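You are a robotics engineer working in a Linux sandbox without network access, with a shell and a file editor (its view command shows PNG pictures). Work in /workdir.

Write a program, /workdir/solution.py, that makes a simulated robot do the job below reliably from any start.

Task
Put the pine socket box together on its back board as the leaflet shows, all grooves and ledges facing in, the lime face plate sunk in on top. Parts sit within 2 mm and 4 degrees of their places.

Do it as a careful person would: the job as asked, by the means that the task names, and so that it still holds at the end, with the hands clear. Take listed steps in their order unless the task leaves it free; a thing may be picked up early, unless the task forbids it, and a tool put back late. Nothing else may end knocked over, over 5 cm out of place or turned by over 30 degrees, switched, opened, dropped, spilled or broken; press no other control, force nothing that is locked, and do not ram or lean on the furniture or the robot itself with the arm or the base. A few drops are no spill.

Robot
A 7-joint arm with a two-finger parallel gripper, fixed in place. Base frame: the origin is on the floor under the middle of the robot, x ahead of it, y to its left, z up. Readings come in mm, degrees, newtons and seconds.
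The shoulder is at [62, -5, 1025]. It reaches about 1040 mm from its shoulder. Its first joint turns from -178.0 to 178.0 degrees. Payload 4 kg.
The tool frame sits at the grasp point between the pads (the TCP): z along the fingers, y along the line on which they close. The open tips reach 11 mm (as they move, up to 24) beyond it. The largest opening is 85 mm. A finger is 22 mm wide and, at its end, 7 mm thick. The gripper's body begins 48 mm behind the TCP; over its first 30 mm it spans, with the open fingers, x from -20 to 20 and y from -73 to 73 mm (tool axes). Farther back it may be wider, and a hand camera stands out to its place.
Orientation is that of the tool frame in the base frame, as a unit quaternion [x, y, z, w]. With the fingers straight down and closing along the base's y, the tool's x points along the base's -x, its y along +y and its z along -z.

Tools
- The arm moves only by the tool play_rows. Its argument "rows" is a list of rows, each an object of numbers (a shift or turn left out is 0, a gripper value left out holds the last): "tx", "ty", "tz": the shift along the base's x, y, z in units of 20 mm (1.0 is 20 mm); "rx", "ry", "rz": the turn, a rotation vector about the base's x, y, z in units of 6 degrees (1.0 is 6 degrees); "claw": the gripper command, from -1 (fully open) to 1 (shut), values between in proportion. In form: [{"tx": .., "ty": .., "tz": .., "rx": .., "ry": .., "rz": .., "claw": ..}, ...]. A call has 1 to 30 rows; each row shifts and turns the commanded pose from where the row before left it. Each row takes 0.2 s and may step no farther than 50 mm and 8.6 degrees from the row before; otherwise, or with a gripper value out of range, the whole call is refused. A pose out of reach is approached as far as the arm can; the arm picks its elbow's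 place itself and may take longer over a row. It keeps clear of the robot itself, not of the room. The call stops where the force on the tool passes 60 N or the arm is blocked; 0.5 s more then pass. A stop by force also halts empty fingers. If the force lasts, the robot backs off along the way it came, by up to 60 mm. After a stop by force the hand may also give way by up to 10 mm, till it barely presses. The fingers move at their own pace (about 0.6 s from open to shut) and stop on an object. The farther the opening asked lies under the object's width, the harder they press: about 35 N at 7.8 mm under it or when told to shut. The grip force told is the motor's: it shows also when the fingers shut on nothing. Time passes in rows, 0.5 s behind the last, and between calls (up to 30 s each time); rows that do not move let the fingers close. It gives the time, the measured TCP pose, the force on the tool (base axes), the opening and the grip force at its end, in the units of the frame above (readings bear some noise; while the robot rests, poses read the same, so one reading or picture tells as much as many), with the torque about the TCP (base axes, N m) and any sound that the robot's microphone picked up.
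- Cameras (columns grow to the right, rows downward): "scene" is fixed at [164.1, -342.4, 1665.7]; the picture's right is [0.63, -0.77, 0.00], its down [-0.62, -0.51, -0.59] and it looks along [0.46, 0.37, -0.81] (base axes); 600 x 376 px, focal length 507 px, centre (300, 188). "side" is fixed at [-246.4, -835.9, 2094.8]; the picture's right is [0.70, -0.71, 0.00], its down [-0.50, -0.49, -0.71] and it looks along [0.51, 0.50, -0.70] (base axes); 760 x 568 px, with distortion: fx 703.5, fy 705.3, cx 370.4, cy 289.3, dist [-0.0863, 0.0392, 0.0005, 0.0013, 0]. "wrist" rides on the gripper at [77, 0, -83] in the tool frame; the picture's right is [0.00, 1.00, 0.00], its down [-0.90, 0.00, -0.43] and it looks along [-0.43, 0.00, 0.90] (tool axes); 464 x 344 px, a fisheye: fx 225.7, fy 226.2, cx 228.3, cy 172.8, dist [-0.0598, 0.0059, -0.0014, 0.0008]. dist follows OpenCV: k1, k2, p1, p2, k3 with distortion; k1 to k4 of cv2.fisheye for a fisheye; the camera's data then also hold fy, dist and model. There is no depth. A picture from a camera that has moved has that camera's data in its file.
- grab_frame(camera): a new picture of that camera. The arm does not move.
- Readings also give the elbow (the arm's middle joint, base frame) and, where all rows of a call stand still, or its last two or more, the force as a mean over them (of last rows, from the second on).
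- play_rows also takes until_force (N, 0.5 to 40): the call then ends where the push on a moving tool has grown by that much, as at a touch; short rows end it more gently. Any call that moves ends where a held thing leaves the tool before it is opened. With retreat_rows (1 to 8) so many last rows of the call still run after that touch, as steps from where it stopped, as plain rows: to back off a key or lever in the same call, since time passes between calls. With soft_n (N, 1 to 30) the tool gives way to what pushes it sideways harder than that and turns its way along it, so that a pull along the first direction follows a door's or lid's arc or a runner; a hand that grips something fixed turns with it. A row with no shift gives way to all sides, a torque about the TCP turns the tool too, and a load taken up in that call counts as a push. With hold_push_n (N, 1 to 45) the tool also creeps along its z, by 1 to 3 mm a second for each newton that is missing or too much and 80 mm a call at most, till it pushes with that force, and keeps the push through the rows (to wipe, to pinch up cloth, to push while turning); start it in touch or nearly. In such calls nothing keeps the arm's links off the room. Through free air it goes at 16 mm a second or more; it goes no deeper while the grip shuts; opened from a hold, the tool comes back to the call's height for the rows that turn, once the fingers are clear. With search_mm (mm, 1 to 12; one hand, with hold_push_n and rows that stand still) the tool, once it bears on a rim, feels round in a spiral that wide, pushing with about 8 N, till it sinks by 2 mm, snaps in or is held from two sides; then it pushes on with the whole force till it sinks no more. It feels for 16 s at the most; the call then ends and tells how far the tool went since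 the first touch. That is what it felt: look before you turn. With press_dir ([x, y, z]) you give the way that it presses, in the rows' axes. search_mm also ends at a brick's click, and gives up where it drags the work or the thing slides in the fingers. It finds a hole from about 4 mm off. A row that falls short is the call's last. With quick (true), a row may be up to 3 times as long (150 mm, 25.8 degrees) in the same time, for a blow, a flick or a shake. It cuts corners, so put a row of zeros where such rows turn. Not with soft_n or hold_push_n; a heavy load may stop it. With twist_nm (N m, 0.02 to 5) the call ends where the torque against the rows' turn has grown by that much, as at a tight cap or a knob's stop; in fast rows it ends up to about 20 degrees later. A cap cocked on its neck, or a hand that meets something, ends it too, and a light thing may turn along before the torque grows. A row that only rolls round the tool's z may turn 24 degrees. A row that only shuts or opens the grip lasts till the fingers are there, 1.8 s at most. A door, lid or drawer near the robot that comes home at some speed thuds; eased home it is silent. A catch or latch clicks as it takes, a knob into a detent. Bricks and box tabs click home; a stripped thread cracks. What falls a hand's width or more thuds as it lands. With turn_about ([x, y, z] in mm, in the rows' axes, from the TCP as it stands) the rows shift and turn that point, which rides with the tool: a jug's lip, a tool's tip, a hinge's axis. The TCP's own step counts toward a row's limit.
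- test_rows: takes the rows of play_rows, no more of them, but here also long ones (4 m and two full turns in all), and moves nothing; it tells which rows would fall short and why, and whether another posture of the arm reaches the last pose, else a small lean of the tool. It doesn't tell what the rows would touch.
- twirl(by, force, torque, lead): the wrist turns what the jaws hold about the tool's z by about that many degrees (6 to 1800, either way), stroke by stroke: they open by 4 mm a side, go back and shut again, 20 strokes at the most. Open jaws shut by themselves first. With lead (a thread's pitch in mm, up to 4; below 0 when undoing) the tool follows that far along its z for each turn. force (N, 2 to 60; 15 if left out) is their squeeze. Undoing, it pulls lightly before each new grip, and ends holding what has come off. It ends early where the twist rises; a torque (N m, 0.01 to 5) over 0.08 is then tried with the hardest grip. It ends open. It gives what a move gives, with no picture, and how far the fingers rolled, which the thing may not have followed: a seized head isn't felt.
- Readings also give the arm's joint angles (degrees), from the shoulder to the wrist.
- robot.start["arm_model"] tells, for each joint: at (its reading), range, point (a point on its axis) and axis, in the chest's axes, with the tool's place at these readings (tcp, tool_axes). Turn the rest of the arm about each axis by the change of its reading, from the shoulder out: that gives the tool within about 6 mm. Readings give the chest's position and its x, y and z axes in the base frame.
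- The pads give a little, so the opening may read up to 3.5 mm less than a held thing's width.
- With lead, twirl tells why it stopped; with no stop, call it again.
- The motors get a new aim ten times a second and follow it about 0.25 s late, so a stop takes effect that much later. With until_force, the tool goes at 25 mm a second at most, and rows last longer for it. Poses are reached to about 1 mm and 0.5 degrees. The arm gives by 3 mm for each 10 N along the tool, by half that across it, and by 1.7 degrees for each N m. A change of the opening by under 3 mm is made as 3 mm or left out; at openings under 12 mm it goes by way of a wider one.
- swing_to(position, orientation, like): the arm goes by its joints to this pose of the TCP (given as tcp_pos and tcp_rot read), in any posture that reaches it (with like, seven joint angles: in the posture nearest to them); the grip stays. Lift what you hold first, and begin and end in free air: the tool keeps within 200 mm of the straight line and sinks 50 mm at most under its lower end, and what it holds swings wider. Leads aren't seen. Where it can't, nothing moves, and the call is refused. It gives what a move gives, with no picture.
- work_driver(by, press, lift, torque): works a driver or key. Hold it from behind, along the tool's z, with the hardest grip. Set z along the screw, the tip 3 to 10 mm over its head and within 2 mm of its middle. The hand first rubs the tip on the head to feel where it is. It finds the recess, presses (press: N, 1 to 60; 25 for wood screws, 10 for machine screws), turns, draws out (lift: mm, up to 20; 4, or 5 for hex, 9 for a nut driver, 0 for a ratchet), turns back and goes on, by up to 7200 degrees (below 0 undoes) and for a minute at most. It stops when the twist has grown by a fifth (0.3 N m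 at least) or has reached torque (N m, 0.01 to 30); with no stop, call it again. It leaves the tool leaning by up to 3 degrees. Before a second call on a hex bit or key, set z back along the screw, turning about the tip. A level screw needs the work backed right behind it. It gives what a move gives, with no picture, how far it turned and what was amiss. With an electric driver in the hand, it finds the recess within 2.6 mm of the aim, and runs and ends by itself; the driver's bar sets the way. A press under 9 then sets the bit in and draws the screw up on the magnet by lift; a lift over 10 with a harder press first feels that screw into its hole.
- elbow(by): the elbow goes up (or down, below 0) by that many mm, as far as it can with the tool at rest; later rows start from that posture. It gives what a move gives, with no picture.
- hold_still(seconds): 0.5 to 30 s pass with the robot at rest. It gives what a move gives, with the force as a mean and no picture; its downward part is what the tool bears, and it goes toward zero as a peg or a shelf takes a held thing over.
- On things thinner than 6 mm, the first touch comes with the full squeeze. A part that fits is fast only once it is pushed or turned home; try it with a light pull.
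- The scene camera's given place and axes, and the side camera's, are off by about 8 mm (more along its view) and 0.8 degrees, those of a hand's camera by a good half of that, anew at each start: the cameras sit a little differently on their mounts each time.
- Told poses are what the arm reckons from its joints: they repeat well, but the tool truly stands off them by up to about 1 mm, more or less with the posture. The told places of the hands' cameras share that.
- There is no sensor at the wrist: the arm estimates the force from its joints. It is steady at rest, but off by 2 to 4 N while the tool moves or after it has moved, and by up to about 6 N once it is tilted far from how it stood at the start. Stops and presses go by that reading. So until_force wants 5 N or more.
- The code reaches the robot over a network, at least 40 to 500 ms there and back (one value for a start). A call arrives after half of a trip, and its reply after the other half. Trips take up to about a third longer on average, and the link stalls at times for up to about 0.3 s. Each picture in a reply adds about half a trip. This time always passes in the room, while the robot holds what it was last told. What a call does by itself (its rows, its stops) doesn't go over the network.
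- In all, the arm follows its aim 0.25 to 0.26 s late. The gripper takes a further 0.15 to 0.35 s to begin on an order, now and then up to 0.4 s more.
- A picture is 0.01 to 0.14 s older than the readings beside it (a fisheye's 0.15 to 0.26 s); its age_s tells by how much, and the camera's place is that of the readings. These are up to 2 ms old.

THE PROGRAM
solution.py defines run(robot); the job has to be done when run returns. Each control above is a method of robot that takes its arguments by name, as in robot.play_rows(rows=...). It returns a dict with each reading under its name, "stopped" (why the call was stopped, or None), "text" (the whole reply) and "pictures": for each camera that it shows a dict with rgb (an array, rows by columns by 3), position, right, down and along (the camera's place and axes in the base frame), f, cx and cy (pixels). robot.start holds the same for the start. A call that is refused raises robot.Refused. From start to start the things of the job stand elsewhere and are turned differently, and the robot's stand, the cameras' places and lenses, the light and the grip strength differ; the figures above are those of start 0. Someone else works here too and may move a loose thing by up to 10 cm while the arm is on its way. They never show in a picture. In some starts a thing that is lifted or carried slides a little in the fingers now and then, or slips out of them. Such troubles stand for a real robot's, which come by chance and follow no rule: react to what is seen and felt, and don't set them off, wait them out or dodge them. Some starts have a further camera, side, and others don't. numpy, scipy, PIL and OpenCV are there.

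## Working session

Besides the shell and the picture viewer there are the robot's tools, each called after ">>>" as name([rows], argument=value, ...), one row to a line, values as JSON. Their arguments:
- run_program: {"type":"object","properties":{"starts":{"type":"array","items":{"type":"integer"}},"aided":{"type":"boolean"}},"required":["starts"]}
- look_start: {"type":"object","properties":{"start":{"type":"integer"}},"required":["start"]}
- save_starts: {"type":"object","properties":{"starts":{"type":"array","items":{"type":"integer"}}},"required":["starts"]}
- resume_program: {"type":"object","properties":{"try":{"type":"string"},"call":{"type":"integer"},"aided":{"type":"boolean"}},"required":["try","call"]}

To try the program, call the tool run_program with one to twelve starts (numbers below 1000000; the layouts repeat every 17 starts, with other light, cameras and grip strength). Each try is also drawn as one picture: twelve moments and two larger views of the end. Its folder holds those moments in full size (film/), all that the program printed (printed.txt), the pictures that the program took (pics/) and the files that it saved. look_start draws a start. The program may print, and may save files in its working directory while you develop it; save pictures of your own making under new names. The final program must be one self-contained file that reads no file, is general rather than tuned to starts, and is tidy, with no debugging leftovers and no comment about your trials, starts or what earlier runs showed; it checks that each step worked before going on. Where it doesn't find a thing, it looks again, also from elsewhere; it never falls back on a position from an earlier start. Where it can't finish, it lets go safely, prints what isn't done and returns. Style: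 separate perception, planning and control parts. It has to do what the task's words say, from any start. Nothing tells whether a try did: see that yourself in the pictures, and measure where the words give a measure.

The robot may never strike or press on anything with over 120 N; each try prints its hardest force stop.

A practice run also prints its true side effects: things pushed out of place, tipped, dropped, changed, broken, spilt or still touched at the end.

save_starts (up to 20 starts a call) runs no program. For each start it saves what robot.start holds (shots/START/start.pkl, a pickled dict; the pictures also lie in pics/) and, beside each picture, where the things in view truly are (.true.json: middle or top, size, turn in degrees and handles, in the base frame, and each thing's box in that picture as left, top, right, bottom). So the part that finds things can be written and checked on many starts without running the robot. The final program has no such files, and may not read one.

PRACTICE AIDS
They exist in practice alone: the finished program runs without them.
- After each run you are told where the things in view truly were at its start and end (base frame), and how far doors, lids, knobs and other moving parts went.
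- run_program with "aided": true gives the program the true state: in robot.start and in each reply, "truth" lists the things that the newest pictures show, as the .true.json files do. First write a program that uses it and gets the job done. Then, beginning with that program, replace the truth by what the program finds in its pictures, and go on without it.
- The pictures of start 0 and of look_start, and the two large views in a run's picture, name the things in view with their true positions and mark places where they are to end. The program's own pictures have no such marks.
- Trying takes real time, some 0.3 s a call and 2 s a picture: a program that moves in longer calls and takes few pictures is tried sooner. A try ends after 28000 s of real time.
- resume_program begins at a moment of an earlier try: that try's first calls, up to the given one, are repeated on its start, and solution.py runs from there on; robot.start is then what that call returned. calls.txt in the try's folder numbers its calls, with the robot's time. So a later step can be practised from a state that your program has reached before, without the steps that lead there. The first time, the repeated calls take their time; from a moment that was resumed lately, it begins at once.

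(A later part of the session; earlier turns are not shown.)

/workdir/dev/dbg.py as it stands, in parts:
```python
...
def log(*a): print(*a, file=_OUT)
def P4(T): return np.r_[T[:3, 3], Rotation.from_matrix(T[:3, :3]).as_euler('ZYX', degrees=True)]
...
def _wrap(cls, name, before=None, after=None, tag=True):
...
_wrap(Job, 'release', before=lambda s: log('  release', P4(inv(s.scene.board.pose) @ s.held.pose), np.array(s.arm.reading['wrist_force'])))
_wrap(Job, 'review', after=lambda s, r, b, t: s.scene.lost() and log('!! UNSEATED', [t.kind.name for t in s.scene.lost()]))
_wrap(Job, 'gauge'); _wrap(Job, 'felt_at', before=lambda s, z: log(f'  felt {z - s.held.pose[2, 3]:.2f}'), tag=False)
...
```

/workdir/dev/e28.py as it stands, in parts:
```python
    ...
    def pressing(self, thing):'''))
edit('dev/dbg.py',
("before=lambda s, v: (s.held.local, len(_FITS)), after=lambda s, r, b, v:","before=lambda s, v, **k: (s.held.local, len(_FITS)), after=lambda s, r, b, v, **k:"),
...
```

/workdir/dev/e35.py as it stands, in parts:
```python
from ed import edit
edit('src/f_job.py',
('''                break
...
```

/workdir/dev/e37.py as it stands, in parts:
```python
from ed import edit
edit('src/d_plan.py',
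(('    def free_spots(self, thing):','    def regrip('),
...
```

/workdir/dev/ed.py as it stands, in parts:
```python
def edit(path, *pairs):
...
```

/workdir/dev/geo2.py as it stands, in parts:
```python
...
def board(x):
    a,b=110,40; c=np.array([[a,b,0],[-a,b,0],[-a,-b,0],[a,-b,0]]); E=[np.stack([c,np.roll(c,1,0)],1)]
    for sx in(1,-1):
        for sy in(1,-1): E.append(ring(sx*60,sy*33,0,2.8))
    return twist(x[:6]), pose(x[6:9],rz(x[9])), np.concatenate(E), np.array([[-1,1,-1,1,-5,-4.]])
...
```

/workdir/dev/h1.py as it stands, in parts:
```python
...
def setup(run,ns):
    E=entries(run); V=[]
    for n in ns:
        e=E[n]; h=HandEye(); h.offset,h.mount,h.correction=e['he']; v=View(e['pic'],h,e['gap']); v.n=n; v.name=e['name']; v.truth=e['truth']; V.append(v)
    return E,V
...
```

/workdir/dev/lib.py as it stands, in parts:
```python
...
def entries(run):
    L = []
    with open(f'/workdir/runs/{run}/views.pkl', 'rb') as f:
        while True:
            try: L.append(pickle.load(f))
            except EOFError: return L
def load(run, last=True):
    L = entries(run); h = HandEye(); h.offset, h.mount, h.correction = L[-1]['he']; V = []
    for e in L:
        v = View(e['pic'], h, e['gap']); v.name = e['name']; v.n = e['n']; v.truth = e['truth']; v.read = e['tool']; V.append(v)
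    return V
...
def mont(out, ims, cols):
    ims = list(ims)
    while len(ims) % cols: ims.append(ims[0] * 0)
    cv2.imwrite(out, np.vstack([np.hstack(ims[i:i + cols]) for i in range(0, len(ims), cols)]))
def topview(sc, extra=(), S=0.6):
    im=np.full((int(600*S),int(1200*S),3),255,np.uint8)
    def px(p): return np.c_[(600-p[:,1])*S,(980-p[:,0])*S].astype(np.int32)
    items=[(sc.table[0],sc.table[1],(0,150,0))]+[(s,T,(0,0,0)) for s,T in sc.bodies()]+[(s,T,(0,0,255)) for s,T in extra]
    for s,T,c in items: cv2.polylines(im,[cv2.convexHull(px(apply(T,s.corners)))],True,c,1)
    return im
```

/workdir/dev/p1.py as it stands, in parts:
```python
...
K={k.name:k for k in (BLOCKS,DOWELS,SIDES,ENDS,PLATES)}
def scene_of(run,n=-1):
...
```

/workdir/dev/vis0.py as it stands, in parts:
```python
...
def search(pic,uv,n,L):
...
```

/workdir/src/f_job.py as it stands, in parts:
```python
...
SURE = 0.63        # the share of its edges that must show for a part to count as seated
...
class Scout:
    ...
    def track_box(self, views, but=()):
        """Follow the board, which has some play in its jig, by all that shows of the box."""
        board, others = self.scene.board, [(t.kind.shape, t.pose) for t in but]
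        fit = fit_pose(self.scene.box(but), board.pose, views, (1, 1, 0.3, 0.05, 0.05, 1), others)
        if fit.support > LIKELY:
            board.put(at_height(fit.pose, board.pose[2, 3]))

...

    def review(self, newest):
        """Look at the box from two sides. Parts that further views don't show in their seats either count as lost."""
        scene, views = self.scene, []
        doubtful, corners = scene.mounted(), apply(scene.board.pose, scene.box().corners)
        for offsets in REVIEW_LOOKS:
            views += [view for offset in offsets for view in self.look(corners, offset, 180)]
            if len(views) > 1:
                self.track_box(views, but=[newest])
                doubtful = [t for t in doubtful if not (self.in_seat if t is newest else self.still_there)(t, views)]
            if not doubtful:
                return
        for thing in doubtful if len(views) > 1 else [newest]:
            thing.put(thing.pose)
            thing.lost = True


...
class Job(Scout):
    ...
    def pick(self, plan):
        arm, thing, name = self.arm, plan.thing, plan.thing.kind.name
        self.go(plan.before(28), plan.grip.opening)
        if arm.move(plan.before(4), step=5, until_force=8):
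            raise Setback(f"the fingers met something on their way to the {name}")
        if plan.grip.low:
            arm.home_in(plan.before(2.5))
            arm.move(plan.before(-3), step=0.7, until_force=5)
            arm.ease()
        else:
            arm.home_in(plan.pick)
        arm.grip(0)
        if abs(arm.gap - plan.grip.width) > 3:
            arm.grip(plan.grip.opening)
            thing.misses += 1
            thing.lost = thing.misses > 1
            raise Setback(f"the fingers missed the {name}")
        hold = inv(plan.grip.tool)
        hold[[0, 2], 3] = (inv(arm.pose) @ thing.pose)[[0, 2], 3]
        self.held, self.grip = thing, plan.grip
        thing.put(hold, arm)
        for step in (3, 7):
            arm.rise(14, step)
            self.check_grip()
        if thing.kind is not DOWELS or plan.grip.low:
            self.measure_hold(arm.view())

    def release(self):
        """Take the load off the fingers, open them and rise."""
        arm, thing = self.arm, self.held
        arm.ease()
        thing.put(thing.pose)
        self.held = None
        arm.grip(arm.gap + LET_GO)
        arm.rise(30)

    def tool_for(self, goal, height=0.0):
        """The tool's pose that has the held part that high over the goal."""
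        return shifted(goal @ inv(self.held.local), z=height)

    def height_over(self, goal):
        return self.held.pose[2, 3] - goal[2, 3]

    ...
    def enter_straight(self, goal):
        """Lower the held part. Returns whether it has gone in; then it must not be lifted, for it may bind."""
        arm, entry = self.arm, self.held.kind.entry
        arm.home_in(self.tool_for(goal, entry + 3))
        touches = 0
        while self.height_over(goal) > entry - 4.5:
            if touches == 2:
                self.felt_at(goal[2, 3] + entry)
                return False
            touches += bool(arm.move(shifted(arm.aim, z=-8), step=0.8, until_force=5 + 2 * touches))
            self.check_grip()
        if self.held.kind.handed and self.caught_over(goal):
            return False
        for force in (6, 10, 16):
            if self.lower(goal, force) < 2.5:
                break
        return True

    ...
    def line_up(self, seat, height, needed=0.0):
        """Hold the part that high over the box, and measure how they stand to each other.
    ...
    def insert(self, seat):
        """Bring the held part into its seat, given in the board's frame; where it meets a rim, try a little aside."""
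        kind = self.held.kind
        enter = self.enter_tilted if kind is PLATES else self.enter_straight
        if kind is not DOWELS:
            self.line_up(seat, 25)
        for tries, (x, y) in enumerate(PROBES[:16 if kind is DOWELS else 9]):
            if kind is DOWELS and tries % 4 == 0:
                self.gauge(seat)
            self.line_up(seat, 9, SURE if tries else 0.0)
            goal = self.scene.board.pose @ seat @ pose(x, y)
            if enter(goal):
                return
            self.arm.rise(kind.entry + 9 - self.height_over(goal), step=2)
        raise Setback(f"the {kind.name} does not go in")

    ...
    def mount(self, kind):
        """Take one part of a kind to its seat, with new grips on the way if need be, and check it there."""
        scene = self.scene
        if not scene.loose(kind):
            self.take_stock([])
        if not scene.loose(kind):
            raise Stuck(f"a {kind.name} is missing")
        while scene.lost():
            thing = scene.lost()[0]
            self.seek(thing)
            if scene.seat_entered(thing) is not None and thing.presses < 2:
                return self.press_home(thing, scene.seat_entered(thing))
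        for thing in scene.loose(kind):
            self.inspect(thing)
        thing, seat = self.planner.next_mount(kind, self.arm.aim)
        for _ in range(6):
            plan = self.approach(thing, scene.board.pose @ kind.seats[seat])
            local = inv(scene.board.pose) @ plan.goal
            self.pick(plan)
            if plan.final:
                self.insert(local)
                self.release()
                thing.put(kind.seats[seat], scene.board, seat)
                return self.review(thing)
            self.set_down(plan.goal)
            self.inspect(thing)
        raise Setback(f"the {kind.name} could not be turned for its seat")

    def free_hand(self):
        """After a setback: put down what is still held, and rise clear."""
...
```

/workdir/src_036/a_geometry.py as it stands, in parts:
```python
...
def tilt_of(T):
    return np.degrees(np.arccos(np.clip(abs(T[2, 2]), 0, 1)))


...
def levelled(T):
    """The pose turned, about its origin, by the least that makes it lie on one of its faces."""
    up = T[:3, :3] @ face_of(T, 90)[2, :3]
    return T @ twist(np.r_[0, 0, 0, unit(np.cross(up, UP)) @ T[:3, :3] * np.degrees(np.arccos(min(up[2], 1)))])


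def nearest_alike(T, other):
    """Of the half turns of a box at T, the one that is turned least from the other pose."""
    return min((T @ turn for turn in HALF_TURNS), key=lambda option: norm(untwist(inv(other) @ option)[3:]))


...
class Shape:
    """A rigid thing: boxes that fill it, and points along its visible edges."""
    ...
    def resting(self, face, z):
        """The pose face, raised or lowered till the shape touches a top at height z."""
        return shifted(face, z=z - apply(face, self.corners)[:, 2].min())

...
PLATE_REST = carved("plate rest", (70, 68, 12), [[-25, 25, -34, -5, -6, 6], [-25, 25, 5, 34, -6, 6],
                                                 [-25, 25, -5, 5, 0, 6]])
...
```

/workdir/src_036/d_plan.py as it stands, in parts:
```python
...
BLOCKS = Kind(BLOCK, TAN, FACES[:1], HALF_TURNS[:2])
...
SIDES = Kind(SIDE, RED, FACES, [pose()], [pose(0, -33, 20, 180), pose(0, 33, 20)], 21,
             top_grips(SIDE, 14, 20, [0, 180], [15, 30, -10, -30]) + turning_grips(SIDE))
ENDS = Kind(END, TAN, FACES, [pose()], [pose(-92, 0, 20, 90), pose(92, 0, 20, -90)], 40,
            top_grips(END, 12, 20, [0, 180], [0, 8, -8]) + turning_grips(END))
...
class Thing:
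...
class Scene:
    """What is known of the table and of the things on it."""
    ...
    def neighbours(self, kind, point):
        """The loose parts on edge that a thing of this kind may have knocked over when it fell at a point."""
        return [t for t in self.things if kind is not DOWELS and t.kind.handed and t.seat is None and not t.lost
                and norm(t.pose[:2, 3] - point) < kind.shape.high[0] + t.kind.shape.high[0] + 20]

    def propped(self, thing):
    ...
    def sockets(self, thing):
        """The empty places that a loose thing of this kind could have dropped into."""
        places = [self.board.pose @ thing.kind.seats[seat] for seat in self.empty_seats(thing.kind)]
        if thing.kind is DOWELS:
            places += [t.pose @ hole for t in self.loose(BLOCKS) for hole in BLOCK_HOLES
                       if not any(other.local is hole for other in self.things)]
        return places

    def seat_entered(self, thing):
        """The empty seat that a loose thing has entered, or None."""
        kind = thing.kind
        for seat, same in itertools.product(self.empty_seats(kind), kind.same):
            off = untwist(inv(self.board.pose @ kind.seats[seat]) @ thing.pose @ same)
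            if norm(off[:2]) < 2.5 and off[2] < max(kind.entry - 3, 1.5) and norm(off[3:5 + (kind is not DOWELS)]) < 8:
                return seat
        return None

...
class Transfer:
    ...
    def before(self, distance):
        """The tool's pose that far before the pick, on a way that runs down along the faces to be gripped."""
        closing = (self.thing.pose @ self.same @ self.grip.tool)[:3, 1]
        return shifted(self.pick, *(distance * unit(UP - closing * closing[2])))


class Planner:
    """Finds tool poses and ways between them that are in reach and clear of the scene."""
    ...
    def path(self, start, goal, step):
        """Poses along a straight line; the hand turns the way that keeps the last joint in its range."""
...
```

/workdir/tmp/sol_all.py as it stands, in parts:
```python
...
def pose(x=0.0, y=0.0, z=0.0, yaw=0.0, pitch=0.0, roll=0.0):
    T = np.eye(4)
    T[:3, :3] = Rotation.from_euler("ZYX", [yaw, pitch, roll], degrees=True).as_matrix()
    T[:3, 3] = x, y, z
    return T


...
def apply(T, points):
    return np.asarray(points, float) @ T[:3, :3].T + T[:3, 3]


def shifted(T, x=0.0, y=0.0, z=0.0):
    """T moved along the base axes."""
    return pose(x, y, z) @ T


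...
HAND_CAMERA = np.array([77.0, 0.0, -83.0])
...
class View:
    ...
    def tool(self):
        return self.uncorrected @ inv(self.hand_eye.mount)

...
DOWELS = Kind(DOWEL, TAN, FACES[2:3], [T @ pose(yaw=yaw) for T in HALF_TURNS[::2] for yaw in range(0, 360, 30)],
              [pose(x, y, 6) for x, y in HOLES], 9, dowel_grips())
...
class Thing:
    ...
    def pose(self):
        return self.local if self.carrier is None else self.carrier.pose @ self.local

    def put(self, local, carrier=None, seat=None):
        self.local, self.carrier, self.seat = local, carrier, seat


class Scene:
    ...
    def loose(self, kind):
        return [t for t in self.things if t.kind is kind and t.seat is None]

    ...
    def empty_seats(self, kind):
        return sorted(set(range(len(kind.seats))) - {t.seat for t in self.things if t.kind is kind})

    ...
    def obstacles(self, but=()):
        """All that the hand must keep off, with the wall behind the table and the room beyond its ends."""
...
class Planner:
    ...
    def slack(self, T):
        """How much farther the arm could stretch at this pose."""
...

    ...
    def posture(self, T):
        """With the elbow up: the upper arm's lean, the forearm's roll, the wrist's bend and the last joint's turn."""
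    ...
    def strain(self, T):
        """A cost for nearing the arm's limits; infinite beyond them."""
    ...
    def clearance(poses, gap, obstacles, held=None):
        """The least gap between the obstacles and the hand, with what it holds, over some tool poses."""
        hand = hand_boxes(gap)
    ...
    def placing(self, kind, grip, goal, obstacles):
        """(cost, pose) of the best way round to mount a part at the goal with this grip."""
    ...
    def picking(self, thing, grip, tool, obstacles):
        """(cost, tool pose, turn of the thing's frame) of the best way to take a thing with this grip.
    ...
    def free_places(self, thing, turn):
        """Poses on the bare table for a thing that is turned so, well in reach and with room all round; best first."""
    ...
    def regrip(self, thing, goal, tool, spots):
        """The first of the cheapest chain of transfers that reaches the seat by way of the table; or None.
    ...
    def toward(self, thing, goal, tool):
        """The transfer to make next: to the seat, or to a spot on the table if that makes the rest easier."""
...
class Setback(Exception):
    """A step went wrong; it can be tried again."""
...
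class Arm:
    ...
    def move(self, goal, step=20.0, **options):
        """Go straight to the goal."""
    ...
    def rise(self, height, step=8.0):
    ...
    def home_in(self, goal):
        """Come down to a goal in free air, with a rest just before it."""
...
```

View /workdir/tmp/a.png

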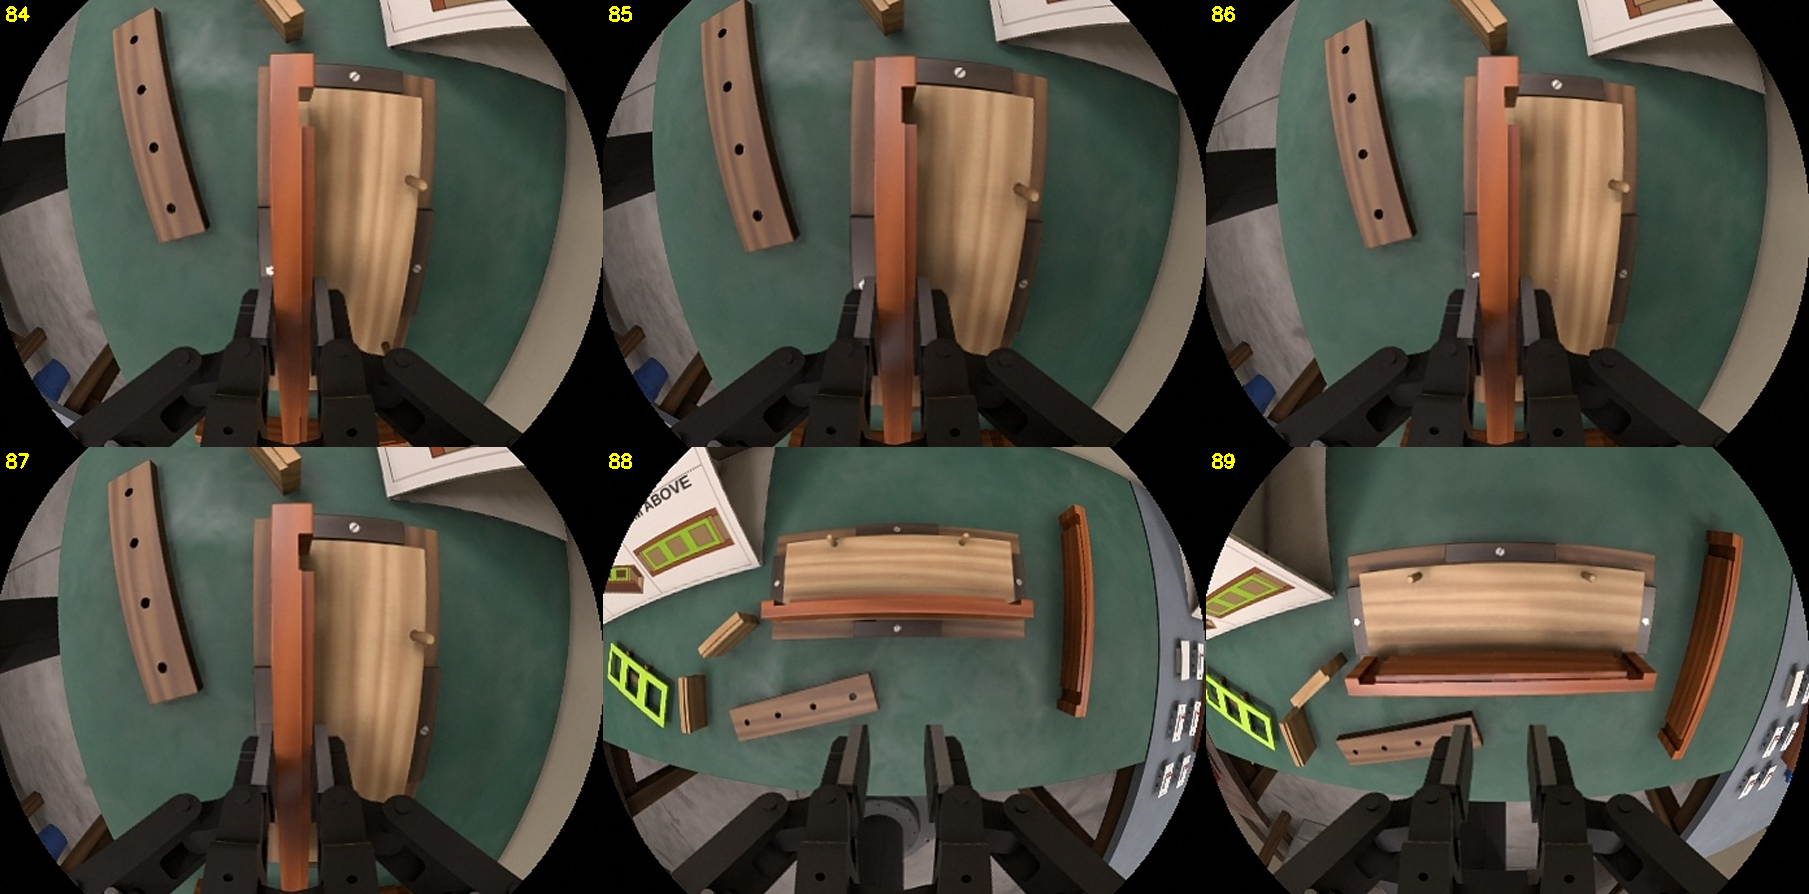

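```bash
cd /workdir/dev; cat > r3.py <<'E'
from h1 import *
E,V=setup('038_start41',(47,48,49,50,51,52)); ims=[]
for v in V:
    ims.append(cv2.resize(v.image.astype(np.uint8)[120:330,130:330,::-1],None,fx=2.5,fy=2.5,interpolation=cv2.INTER_CUBIC))
    print(v.n,v.name,P4(v.tool@pose(pitch=180)),[(t['centre'],t.get('tilt')) for t in v.truth if t['name']=='dowel'])
mont('../tmp/a.png',ims,3)
E
python3 r3.py; grep -E '^(27[5-9]|28[0-9]) ' ../runs/038_start41/q.txt
```

```text
47 approach [ 523.11  -60.58  807.45 -169.06  -11.3    -2.18] [([499.0, -24.0, 759.0], 0), ([521.0, -59.0, 759.0], 10), ([638.0, -134.0, 761.0], 0), ([638.0, -15.0, 761.0], 0)]
48 gauge [670.46 -73.58 804.13  60.23   0.14   0.32] [([499.0, -23.0, 759.0], 0), ([669.0, -76.0, 784.0], 5), ([638.0, -134.0, 761.0], 0), ([638.0, -15.0, 761.0], 0)]
49 insert [703.57 -14.17 799.44  60.23   0.14   0.32] [([499.0, -23.0, 759.0], 0), ([702.0, -17.0, 779.0], 5), ([638.0, -134.0, 761.0], 0), ([638.0, -15.0, 761.0], 0)]
50 insert [703.61 -14.39 799.57  59.74   0.03   0.15] [([499.0, -23.0, 759.0], 0), ([704.0, -13.0, 769.0], 20), ([638.0, -134.0, 761.0], 0), ([638.0, -15.0, 761.0], 0)]
51 review [ 570.14  -85.52  905.83 -149.86   18.45   -0.69] [([499.0, -23.0, 759.0], 0), ([757.0, -32.0, 743.0], 90), ([637.0, -136.0, 761.0], 0), ([637.0, -16.0, 761.0], 0)]
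52 review [ 642.21  -75.18  876.47 -179.76    0.19    0.06] [([499.0, -23.0, 759.0], 0), ([757.0, -32.0, 743.0], 90), ([637.0, -136.0, 761.0], 0), ([637.0, -16.0, 761.0], 0)]
276 play_rows insert [   4.   59.   14.   58.  -13.   64. -112.] [ 422.   23. 1239.] [704. -15. 794.]
277 play_rows insert [   5.   59.   14.   58.  -13.   64. -112.] [ 422.   23. 1238.] [703. -14. 790.]
278 play_rows insert [   5.   59.   14.   58.  -13.   64. -112.] [ 422.   23. 1237.] [704. -14. 790.]
279 play_rows insert [   4.   58.   14.   58.  -13.   64. -112.] [ 419.   22. 1243.] [703. -14. 800.]
280 play_rows insert [   4.   59.   14.   57.  -13.   66. -112.] [ 421.   22. 1240.] [704. -14. 800.]
283 play_rows insert [   4.   59.   14.   57.  -13.   66. -112.] [ 421.   22. 1240.] [705. -14. 799.]
285 play_rows insert [   4.   59.   14.   57.  -14.   65. -112.] [ 421.   22. 1240.] [705. -13. 798.]
286 play_rows insert [   5.   59.   14.   58.  -14.   64. -111.] [ 421.   24. 1239.] [707.  -8. 794.]
287 play_rows insert [   5.   60.   14.   58.  -14.   63. -111.] [ 422.   24. 1237.] [708.  -7. 790.]
288 play_rows insert [   5.   60.   14.   58.  -14.   62. -111.] [ 424.   24. 1235.] [710.  -4. 785.]
289 play_rows insert [   5.   60.   14.   58.  -14.   62. -111.] [ 425.   25. 1232.] [710.  -4. 779.]
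```

View /workdir/tmp/a.png

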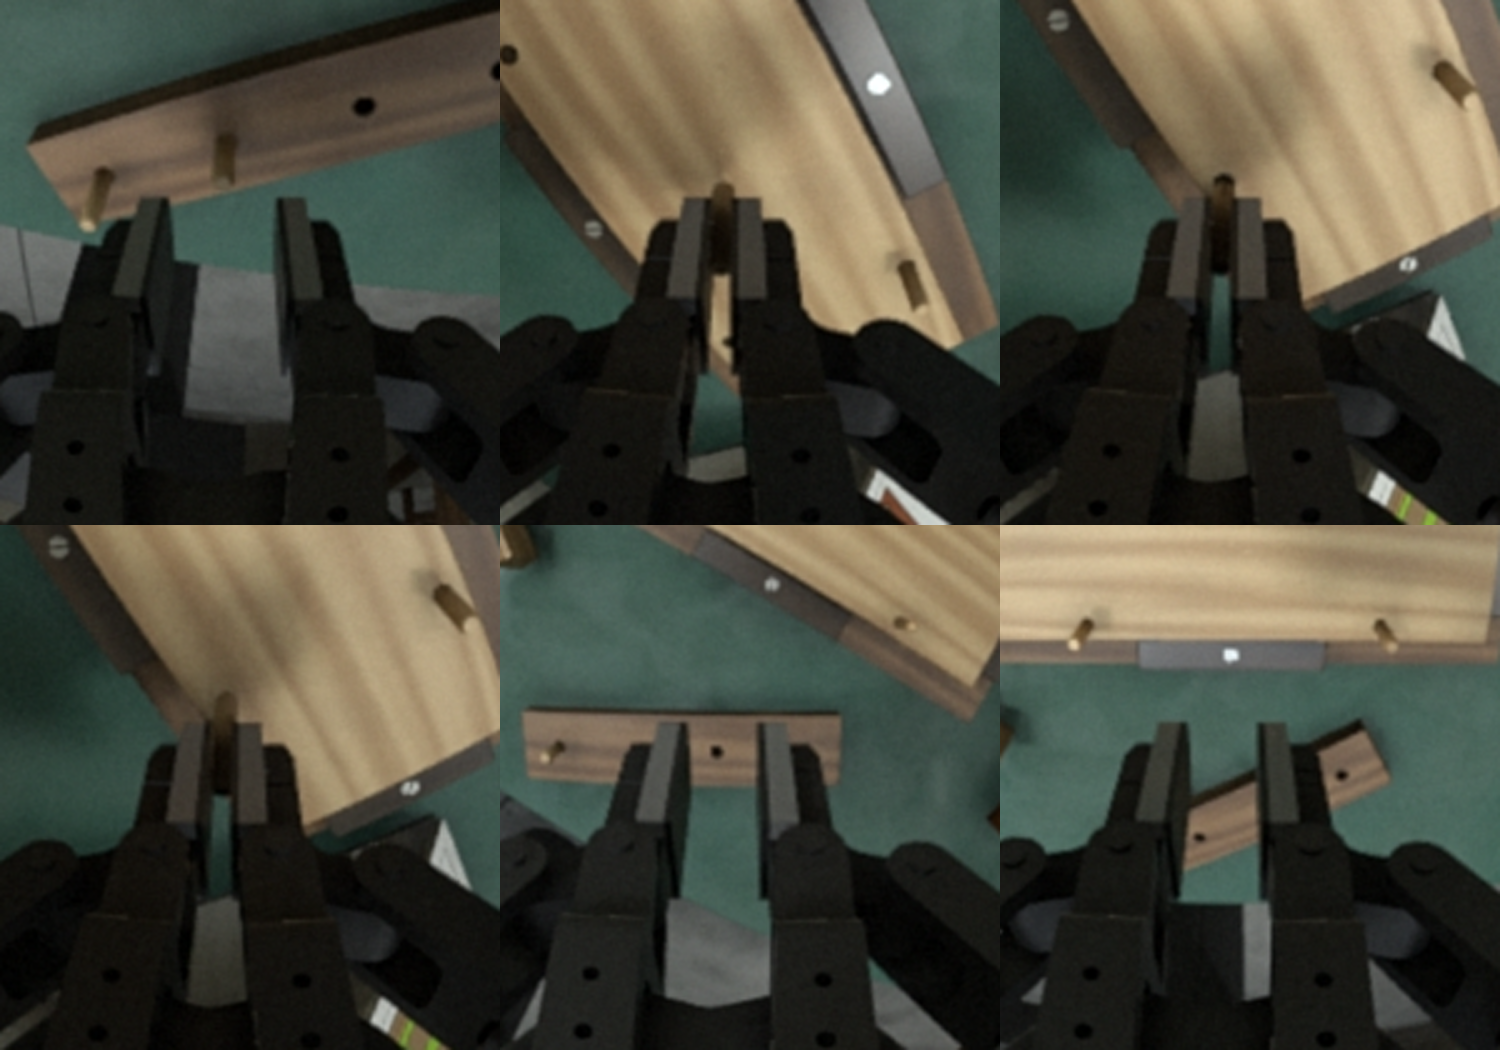

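```bash
cd /workdir; python3 - <<'E'
import glob,re
n=0
for f in sorted(glob.glob('/workdir/runs/0[23]*/log.txt')):
    if int(f.split('/')[3][:3])<22: continue
    L=open(f).read().split('\n'); k=None; low=None
    for i,l in enumerate(L):
        if l.startswith('MOUNT'): k=l.split()[1]
        if l.startswith('  pick #'): low='low True' in l
        if k=='dowel' and l.startswith('  felt') and L[i+1].startswith('  hold'):
            n+=1; d=float(l.split()[1]); m=re.search(r'tilt (\d+)',L[i+1]); t=int(m.group(1)) if m else -1
            if (abs(d)>3.5 or t>3) :
                rest=[]
                for x in L[i+1:]:
                    if 'lower ' in x: rest.append(x.split()[1][0])
                    if 'seated' in x: rest.append('S'+x.split()[1][0]); break
                    if 'Setback' in x: rest.append('X'); break
                print(f.split('/')[3],'low' if low else 'top',d,'tilt',t,re.search(r'\] (\d\.\d\d)/',L[i+1]).group(1),''.join(rest))
print(n)
E
cat dev/p1.py | head -30
```

```text
031_start92 top -11.17 tilt -1 0.65 TST
032_start119 top -7.55 tilt -1 0.56 TST
033_start11 low 0.11 tilt 12 0.59 FFFFFFFX
033_start11 low 0.23 tilt 26 0.72 FFFX
033_start11 low 0.59 tilt 169 0.64 TST
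033_start15 top -11.52 tilt 1 0.77 TST
035_start15 top 3.95 tilt 0 0.61 FFFFFFFFFFFFFFFFX
035_start16 low 1.43 tilt 178 0.85 TST
035_start22 low 1.31 tilt 179 0.78 TST
035_start3 low -0.85 tilt 178 0.61 X
035_start3 top 0.3 tilt 180 0.47 TST
038_start128 top 3.58 tilt 3 0.55 TST
038_start41 top 3.03 tilt 5 0.36 FTSF
038_start98 top -11.41 tilt 1 0.58 TSF
281
# planner on the last scene of some runs
from lib import *
import time
K={k.name:k for k in (BLOCKS,DOWELS,SIDES,ENDS,PLATES)}
def scene_of(run,n=-1):
    e=entries(run)[n]; st=pickle.load(open(sorted(glob.glob('/workdir/shots/*/start.pkl'))[0],'rb'))
    cand=[p for p in glob.glob('/workdir/shots/*/start.pkl') if int(p.split('/')[-2])%17==int(run.split('start')[1])%17]
    if cand: st=pickle.load(open(cand[0],'rb'))
    sc=Scene(); b=e['board']; sc.board=Thing(None,b); sc.leaflet=e['leaflet']; V=load(run); sc.table=find_table(V[:16],b[2,3]-15)
    for name,T,seat,held in e['things']:
        t=Thing(K[name],T,None,seat); sc.things.append(t)
        if name=='face plate': sc.plate_rest=PLATE_REST.resting(T,sc.level)
    return sc,Planner(st,sc),e
if __name__=='__main__':
  for run in sys.argv[1:]:
    sc,pl,e=scene_of(run)
    for t in sc.loose(SIDES):
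        t0=time.time(); p=pl.toward(t,sc.board.pose@SIDES.seats[sc.empty_seats(SIDES)[0]],e['tool']); t1=time.time(); d=pl.dragging(t)
        print(run,P4(t.pose),'plan',p and (round(p.cost,1),p.grip.width,p.final,P4(p.pick@pose(pitch=180)),P4(p.goal)),f'{t1-t0:.1f}s drag',d and (P4(d[0]@pose(pitch=180)),d[1]),f'{time.time()-t1:.1f}s')
```

```bash
cd /workdir/dev; cat > p7.py <<'E'
from p1 import *
def lying(sc,pos,yaw):
    t=min(sc.loose(DOWELS),key=lambda t:norm(t.pose[:2,3]-pos) if t.pose[2,3]<750 else 999); t.put(pose(*pos,sc.level+3,yaw,-90)); return t
if __name__=='__main__':
  sc,pl,e=scene_of('038_start41',64)
  t=lying(sc,(756.5,-32.7),65); goal=sc.board.pose@DOWELS.seats[sc.empty_seats(DOWELS)[0]]
  print(P4(sc.board.pose),sc.level,P4(sc.table[1]),sc.table[0].high,pl.base,pl.upper_arm,pl.forearm,pl.hand_length)
  ob=sc.obstacles(but=[t])
  for g in DOWELS.grips:
    if g.low:
        r=[]
        for same in DOWELS.same:
            T=t.pose@same@g.tool
            if T[2,2]<-0.6 and abs(T[2,1])<0.1: r.append((round(pl.strain(T),1),round(pl.strain(shifted(T,z=65)),1),round(pl.clearance([T],g.opening,ob),1),round(pl.slack(shifted(T,z=65))),pl.posture(T).round()))
        print(g.width,g.opening,round(pl.placing(DOWELS,g,goal,ob)[0],1),r)
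  print(pl.toward(t,goal,e['tool']))
E
python3 p7.py
```

```text
[669.62 -76.06 754.3   90.02  -0.    -0.  ] 739.3044130272608 [664.   36.  739.3   0.    0.    0. ] [218. 472.   0.] [60.  0.] 420.74464940151057 314.4112593403741 309.5002100160838
6 24 inf [(np.float64(0.0), np.float64(0.0), -3.3, 80, array([ 69.,  52.,  63., 117.])), (inf, inf, -75.5, -93, array([  93.,  -37.,  114., -121.]))]
6 24 2.8 [(np.float64(0.0), np.float64(0.0), -17.9, 80, array([ 69.,  52.,  63., -63.])), (inf, inf, -75.5, -93, array([ 93., -37., 114.,  59.]))]
6 24 inf [(np.float64(0.0), np.float64(0.5), 0.9, 20, array([70., -0., 73., 68.])), (np.float64(0.0), np.float64(0.5), 0.9, 20, array([  70.,   -0.,   73., -112.]))]
6 24 inf [(np.float64(0.0), np.float64(0.1), 0.9, 24, array([70., -0., 72., 69.])), (np.float64(0.2), np.float64(1.0), 0.9, 15, array([  72.,   -0.,   74., -113.]))]
6 24 inf [(np.float64(0.2), np.float64(1.0), -6.2, 15, array([72., -0., 74., 67.])), (np.float64(0.0), np.float64(0.1), 0.9, 24, array([  70.,   -0.,   72., -111.]))]
6 13 inf [(np.float64(0.0), np.float64(0.5), 0.5, 20, array([70., -0., 73., 68.])), (np.float64(0.0), np.float64(0.5), 0.5, 20, array([  70.,   -0.,   73., -112.]))]
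6 13 inf [(np.float64(0.0), np.float64(0.1), 0.5, 24, array([70., -0., 72., 69.])), (np.float64(0.2), np.float64(1.0), 0.5, 15, array([  72.,   -0.,   74., -113.]))]
6 13 inf [(np.float64(0.2), np.float64(1.0), -6.2, 15, array([72., -0., 74., 67.])), (np.float64(0.0), np.float64(0.1), 0.5, 24, array([  70.,   -0.,   72., -111.]))]
30 38 inf [(inf, inf, -105.0, -129, array([ 90.,  10., 119., -21.])), (np.float64(0.0), np.float64(0.5), 1.1, 20, array([ 71.,  -0.,  73., -22.])), (inf, np.float64(2.2), -4.1, 174, array([ 55., -46.,  19., -70.])), (np.float64(0.9), np.float64(1.4), 1.1, 20, array([ 71.,  -0.,  73., 158.])), (inf, inf, -105.0, -129, array([ 90.,  10., 119., 159.])), (inf, np.float64(2.2), -4.1, 174, array([ 55., -46.,  19., 110.]))]
30 38 inf [(inf, inf, -112.1, -136, array([ 90.,  10., 118., -20.])), (np.float64(0.6), np.float64(1.3), 1.1, 12, array([ 72.,  -0.,  75., -22.])), (inf, np.float64(2.1), 0.4, 166, array([ 55., -43.,  20., -67.])), (np.float64(0.9), np.float64(0.9), 1.1, 28, array([ 69.,  -0.,  71., 157.])), (inf, inf, -98.0, -122, array([ 89.,  10., 119., 159.])), (inf, np.float64(2.4), -9.6, 181, array([ 55., -50.,  19., 106.]))]
30 38 inf [(inf, inf, -98.0, -122, array([ 89.,  10., 119., -21.])), (np.float64(0.0), np.float64(0.0), 1.1, 28, array([ 69.,  -0.,  71., -23.])), (inf, np.float64(2.4), -9.6, 181, array([ 55., -50.,  19., -74.])), (np.float64(1.5), np.float64(2.2), 1.1, 12, array([ 72.,  -0.,  75., 158.])), (inf, inf, -112.1, -136, array([ 90.,  10., 118., 160.])), (inf, np.float64(2.1), 0.4, 166, array([ 55., -43.,  20., 113.]))]
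None
```

```bash
cd /workdir/dev; cat > p8.py <<'E'
from p7 import *
sc,pl,e=scene_of('038_start41',64)
t=lying(sc,(756.5,-32.7),65); goal=sc.board.pose@DOWELS.seats[sc.empty_seats(DOWELS)[0]]
ob=sc.obstacles(but=[t])
for yaw in range(0,360,45):
  for T in itertools.islice(pl.free_places(t,pose(yaw=yaw)@DOWELS.faces[0]),3):
    out=[]
    for g in DOWELS.grips[:3]:
      for same in DOWELS.same:
        W=T@same@g.tool
        if abs((T@same)[2,1])<0.1 and W[2,2]<-0.6: out.append((round(float(pl.strain(W)),1),round(pl.clearance([W],g.opening,ob),1)))
    print(yaw,P4(T)[:3],out)
print([round(pl.placing(DOWELS,g,goal,ob)[0],1) for g in DOWELS.grips])
print(pl.picking(t,DOWELS.grips[9],e['tool'],ob)[0], pl.regrip(t,goal,e['tool'],2))
cv2.imwrite('../tmp/a.png',topview(sc))
E
python3 p8.py
```

```text
0 [526.  104.  742.3] [(inf, -66.3), (inf, 0.8), (inf, -66.3), (inf, 0.8)]
0 [566.  -16.  742.3] [(inf, 0.8), (inf, 0.8), (inf, -17.9), (inf, 0.8)]
0 [ 526.  -196.   742.3] [(inf, -1.8), (inf, 0.8), (inf, -15.4), (inf, 0.8)]
45 [ 526.  -216.   742.3] [(0.2, 0.8), (0.3, 0.8), (0.0, -17.9), (0.0, -2.8)]
45 [526.  104.  742.3] [(1.0, -15.6), (inf, 0.8), (0.0, -37.6), (inf, -2.8)]
45 [566.  -16.  742.3] [(0.5, -55.5), (inf, 0.8), (0.0, -55.5), (inf, -2.9)]
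90 [ 506.  -236.   742.3] [(1.0, 0.8), (0.3, -73.7), (0.4, -13.6), (0.0, -73.7)]
90 [506.   84.  742.3] [(0.5, 0.8), (0.6, 0.8), (0.0, -18.9), (0.0, -14.9)]
90 [566.  -16.  742.3] [(0.2, -3.4), (0.2, 0.8), (0.0, -3.4), (0.0, -12.2)]
135 [ 526.  -196.   742.3] [(inf, 0.8), (inf, 0.8), (inf, -2.8), (inf, -20.7)]
135 [566.  -16.  742.3] [(inf, -6.9), (0.6, -0.4), (inf, -6.9), (0.0, -17.9)]
135 [526.  104.  742.3] [(2.1, 0.8), (0.5, -0.9), (1.1, -2.8), (0.0, -17.9)]
180 [526.  104.  742.3] [(inf, 0.8), (inf, -66.3), (inf, 0.8), (inf, -66.3)]
180 [566.  -16.  742.3] [(inf, 0.8), (inf, 0.8), (inf, 0.8), (inf, -17.9)]
180 [ 526.  -196.   742.3] [(inf, 0.8), (inf, -1.8), (inf, 0.8), (inf, -15.4)]
225 [ 526.  -216.   742.3] [(0.3, 0.8), (0.2, 0.8), (0.0, -2.8), (0.0, -17.9)]
225 [526.  104.  742.3] [(inf, 0.8), (1.0, -15.6), (inf, -2.8), (0.0, -37.6)]
225 [566.  -16.  742.3] [(inf, 0.8), (0.5, -55.5), (inf, -2.9), (0.0, -55.5)]
270 [ 506.  -236.   742.3] [(0.3, -73.7), (1.0, 0.8), (0.0, -73.7), (0.4, -13.6)]
270 [506.   84.  742.3] [(0.6, 0.8), (0.5, 0.8), (0.0, -14.9), (0.0, -18.9)]
270 [566.  -16.  742.3] [(0.2, 0.8), (0.2, -3.4), (0.0, -12.2), (0.0, -3.4)]
315 [ 526.  -196.   742.3] [(inf, 0.8), (inf, 0.8), (inf, -20.7), (inf, -2.8)]
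315 [566.  -16.  742.3] [(0.6, -0.4), (inf, -6.9), (0.0, -17.9), (inf, -6.9)]
315 [526.  104.  742.3] [(0.5, -0.9), (2.1, 0.8), (0.0, -17.9), (1.1, -2.8)]
[np.float64(inf), np.float64(2.8), np.float64(0.1), np.float64(0.7), np.float64(0.9), np.float64(2.3), np.float64(1.6), np.float64(2.8), np.float64(2.3), np.float64(inf), np.float64(inf), np.float64(inf), np.float64(0.1), np.float64(0.7), np.float64(0.9), np.float64(2.3), np.float64(1.6), np.float64(2.8), np.float64(2.3), np.float64(inf), np.float64(inf), np.float64(inf), np.float64(inf), np.float64(inf), np.float64(inf)]
4.087933516104213 None
```

```bash
cd /workdir/dev; cat > p8.py <<'E'
from p7 import *
sc,pl,e=scene_of('038_start41',64)
t=lying(sc,(756.5,-32.7),65); print(sc.empty_seats(DOWELS)); 
ob=sc.obstacles(but=[t])
for s in sc.empty_seats(DOWELS):
  goal=sc.board.pose@DOWELS.seats[s]; print(P4(goal))
  for g in DOWELS.grips[:2]:
    print(P4(g.tool), apply(g.tool,HAND_CAMERA))
    for same in DOWELS.same:
        W=goal@same@g.tool
        if W[2,2]<-0.6: print('  ',W[:3,2],round(pl.slack(W)),pl.posture(W).round(),round(float(pl.strain(W)),1),round(float(pl.strain(shifted(W,z=39))),1),round(pl.clearance([W],16,ob),1))
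  break
E
python3 p8.py
```

```text
[2, 3]
[702.59 -16.05 760.31  90.02  -0.    -0.  ]
[-22.37   0.    20.17 180.    45.   180.  ] [-135.51    0.     24.42]
   [-0.    0.71 -0.71] 33 [ 75.  41.  87. -58.] 0.0 0.0 -2.1
   [-0.35  0.61 -0.71] -70 [ 92.  34. 119. -52.] inf inf -17.7
   [-0.61  0.35 -0.71] -137 [ 92.  19. 130. -28.] inf inf -113.9
   [-0.71 -0.   -0.71] -158 [ 92.  -1. 133.   1.] inf inf -131.5
   [-0.61 -0.35 -0.71] -132 [ 92. -21. 129.  30.] inf inf -113.8
   [-0.35 -0.61 -0.71] -61 [ 92. -35. 118.  54.] inf inf -110.3
   [ 0.   -0.71 -0.71] 45 [ 73. -42.  83.  57.] 0.0 0.0 -60.4
   [ 0.35 -0.61 -0.71] 169 [ 59. -63.  51.  52.] 0.0 0.0 -26.1
   [ 0.61 -0.35 -0.71] 279 [  51. -113.   32.   30.] inf inf -22.3
   [ 0.71  0.   -0.71] 324 [ 49. 177.  29.  -1.] inf inf 1.3
   [ 0.61  0.35 -0.71] 271 [ 51. 106.  33. -33.] inf inf 1.3
   [ 0.35  0.61 -0.71] 157 [ 60.  60.  54. -53.] 0.0 0.0 -18.2
[-22.37   0.    20.17   0.   -45.   180.  ] [-26.62   0.   133.31]
   [-0.    0.71 -0.71] 33 [ 75.  41.  87. 122.] 0.0 0.0 1.3
   [-0.35  0.61 -0.71] -70 [ 92.  34. 119. 128.] inf inf -17.7
   [-0.61  0.35 -0.71] -137 [ 92.  19. 130. 152.] inf inf -113.9
   [-0.71 -0.   -0.71] -158 [  92.   -1.  133. -179.] inf inf -131.5
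   [-0.61 -0.35 -0.71] -132 [  92.  -21.  129. -150.] inf inf -113.8
   [-0.35 -0.61 -0.71] -61 [  92.  -35.  118. -126.] inf inf -110.3
   [ 0.   -0.71 -0.71] 45 [  73.  -42.   83. -123.] 0.0 0.0 -60.4
   [ 0.35 -0.61 -0.71] 169 [  59.  -63.   51. -128.] 0.0 0.0 -26.1
   [ 0.61 -0.35 -0.71] 279 [  51. -113.   32. -150.] inf inf 1.3
   [ 0.71  0.   -0.71] 324 [ 49. 177.  29. 179.] inf inf 1.3
   [ 0.61  0.35 -0.71] 271 [ 51. 106.  33. 147.] inf inf 1.3
   [ 0.35  0.61 -0.71] 157 [ 60.  60.  54. 127.] 0.0 0.0 1.3
```

```bash
cd /workdir/dev; python3 - <<'E'
from ed import edit
edit('src/a_geometry.py',
("""def nearest_alike(T, other):""",
"""def righted(shape, T):
    \"\"\"The pose of a leaning shape once it is stood upright on its foot, with no corner lower than before.\"\"\"
    foot = pose(z=-np.sign(T[2, 2]) * shape.high[2])
    upright = levelled(T @ foot) @ inv(foot)
    return shifted(upright, z=apply(T - upright, shape.corners)[:, 2].max())


def nearest_alike(T, other):"""))
edit('src/d_plan.py',
("""        \"\"\"The loose parts on edge that a thing of this kind may have knocked over when it fell at a point.\"\"\"
        return [t for t in self.things if kind is not DOWELS and t.kind.handed and t.seat is None and not t.lost
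                and norm(t.pose[:2, 3] - point) < kind.shape.high[0] + t.kind.shape.high[0] + 20]
""","""        \"\"\"The loose things that one of this kind may have shifted or knocked over when it fell at a point.\"\"\"
        things = self.loose(BLOCKS) if kind is DOWELS else self.loose(SIDES) + self.loose(ENDS)
        return [t for t in things
                if not t.lost and norm(t.pose[:2, 3] - point) < kind.shape.high[0] + t.kind.shape.high[0] + 20]
"""),
("""    def seat_entered(self, thing):""","""    def socketed(self, thing):
        \"\"\"Whether a loose thing stands, or leans, in one of those places or on its rim.\"\"\"
        return tilt_of(thing.pose) < 25 and any(norm((thing.pose - T)[:2, 3]) < 10 for T in self.sockets(thing))

    def seat_entered(self, thing):"""))
edit('src/f_job.py',
("""    def review(self, newest):
""","""    def review(self, *newest):
"""),
("""                self.track_box(views, but=[newest])
                doubtful = [t for t in doubtful if not (self.in_seat if t is newest else self.still_there)(t, views)]
""","""                self.track_box(views, but=newest)
                doubtful = [t for t in doubtful if not (self.in_seat if t in newest else self.still_there)(t, views)]
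"""),
("doubtful if len(views) > 1 else [newest]:","doubtful if len(views) > 1 else newest:"),
("""        self.held, self.grip = thing, plan.grip
        thing.put(hold, arm)
""","""        socketed = self.scene.socketed(thing)
        self.held, self.grip = thing, plan.grip
        thing.put(hold, arm)
        if socketed:
            self.straighten()
"""),
("""    def release(self):""","""    def straighten(self):
        \"\"\"Stand the held part upright; lifted askew, it would bind and take the block or a dowel along.\"\"\"
        thing = self.held
        if tilt_of(thing.pose) > 1.5:
            self.arm.move(self.tool_for(righted(thing.kind.shape, thing.pose)), step=1.5)

    def release(self):"""),
("""        arm.home_in(self.tool_for(goal, entry + 3))
        touches = 0
""","""        arm.home_in(self.tool_for(goal, entry + 3))
        if self.height_over(goal) > entry + 6:
            raise Setback(f"the {self.held.kind.name} has slid in the fingers")
        touches = 0
"""),
("shifted(arm.aim, z=-8), step=0.8","shifted(arm.aim, z=-9), step=0.8"),
("self.line_up(seat, 9, SURE if tries else 0.0)","self.line_up(seat, 14, SURE if tries else 0.0)"),
("""            self.arm.rise(kind.entry + 9 - self.height_over(goal), step=2)
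""","""            self.straighten()
            self.arm.rise(kind.entry + 14 - self.height_over(goal), step=2)
"""),
("""            local = inv(scene.board.pose) @ plan.goal
            self.pick(plan)
""","""            local, off_dowels = inv(scene.board.pose) @ plan.goal, kind is SIDES and scene.socketed(thing)
            self.pick(plan)
            if off_dowels:  # they are hidden under it, so it is put aside to see that they have stayed in
                self.free_hand()
                return self.review()
"""))
edit('dev/dbg.py',("_wrap(Job, 'review', after=lambda s, r, b, t:","_wrap(Job, 'straighten', before=lambda s: log('  straighten', P4(s.held.pose), round(tilt_of(s.held.pose), 1)), tag=False)\n_wrap(Job, 'review', after=lambda s, r, b, *t:"))
E
cat > p9.py <<'E'
from p1 import *
import os
def scenes():
    if os.path.exists('../tmp/scenes.pkl'): return pickle.load(open('../tmp/scenes.pkl','rb'))
    out={}
    for d in sorted(glob.glob('/workdir/runs/03*/views.pkl'),reverse=True):
        run=d.split('/')[3]; k=int(run.split('start')[1])%17
        if k in out: continue
        E=entries(run); n=next((e['n'] for e in E if e['name']=='approach'),None)
        if n is None: continue
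        sc,pl,e=scene_of(run,n); out[k]=(run,e['board'],e['leaflet'],(sc.table[0].boxes,sc.table[1]),e['things'],e['tool'],{a:b for a,b in pl.__dict__.items() if a!='scene'})
    pickle.dump(out,open('../tmp/scenes.pkl','wb')); return out
def build(rec):
    run,b,leaf,tab,things,tool,pd=rec
    sc=Scene(); sc.board=Thing(None,b); sc.leaflet=leaf; sc.table=(Shape('table',tab[0]),tab[1])
    for name,T,seat,held in things:
        sc.things.append(Thing(K[name],T,None,seat))
        if name=='face plate': sc.plate_rest=PLATE_REST.resting(T,sc.level)
    pl=Planner.__new__(Planner); pl.__dict__.update(pd); pl.scene=sc
    return sc,pl,tool
if __name__=='__main__':
    S=scenes(); print(sorted(S))
    for k in sorted(S):
        row=[]
        for seat in range(4):
            sc,pl,tool=build(S[k]); D=sc.loose(DOWELS); t=D[0]
            for d,s in zip(D[1:],[s for s in range(4) if s!=seat]): d.put(DOWELS.seats[s],sc.board,s)
            t.put(next(pl.free_places(t,pose(yaw=20)@DOWELS.faces[0])))
            t0=time.time(); p=pl.toward(t,sc.board.pose@DOWELS.seats[seat],tool)
            row.append('None' if p is None else f'{p.cost:.1f}{"F" if p.final else ""}')
        print(k,P4(sc.board.pose)[:2].round(),row,f'{time.time()-t0:.1f}s',flush=True)
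E
time python3 p9.py
```

```text
[0, 1, 2, 3, 4, 5, 6, 7, 8, 9, 10, 11, 12, 13, 14, 15, 16]
0 [670. -25.] ['24.6', '25.2', 'None', 'None'] 7.8s
1 [570. -25.] ['25.1', '25.2', 'None', 'None'] 7.8s
2 [720.  25.] ['22.9', '22.9', '22.8', '22.8'] 2.9s
3 [620. 125.] ['24.5', '24.2', '25.2', '24.9'] 2.1s
4 [668.  26.] ['23.0', '23.0', '23.0', '22.9'] 2.2s
5 [721. -24.] ['23.0', '23.0', '22.9', '22.9'] 2.2s
6 [ 719. -126.] ['23.2', '23.2', '23.1', '23.6'] 3.4s
7 [669. -75.] ['24.2', '25.2', '24.7', '25.8'] 2.1s
8 [ 620. -126.] ['13.3F', '13.6F', '13.6F', '14.0F'] 2.1s
9 [720. -75.] ['23.2', '23.2', '23.1', '23.3'] 2.0s
10 [720.  74.] ['24.5', '24.2', '25.3', '24.2'] 2.0s
11 [570. -76.] ['None', 'None', 'None', 'None'] 7.9s
12 [ 670. -124.] ['26.6', '27.5', '26.5', '27.0'] 6.1s
13 [720. -75.] ['13.5F', '13.5F', '13.4F', '13.6F'] 2.1s
14 [621.  25.] ['24.4', '24.3', 'None', '24.3'] 2.2s
15 [ 619. -125.] ['17.8F', '18.2F', 'None', '19.2F'] 3.4s
16 [670. -26.] ['13.3F', '13.3F', '13.3F', '13.7F'] 3.3s
real	4m28.964s
user	4m24.977s
sys	0m3.617s
```

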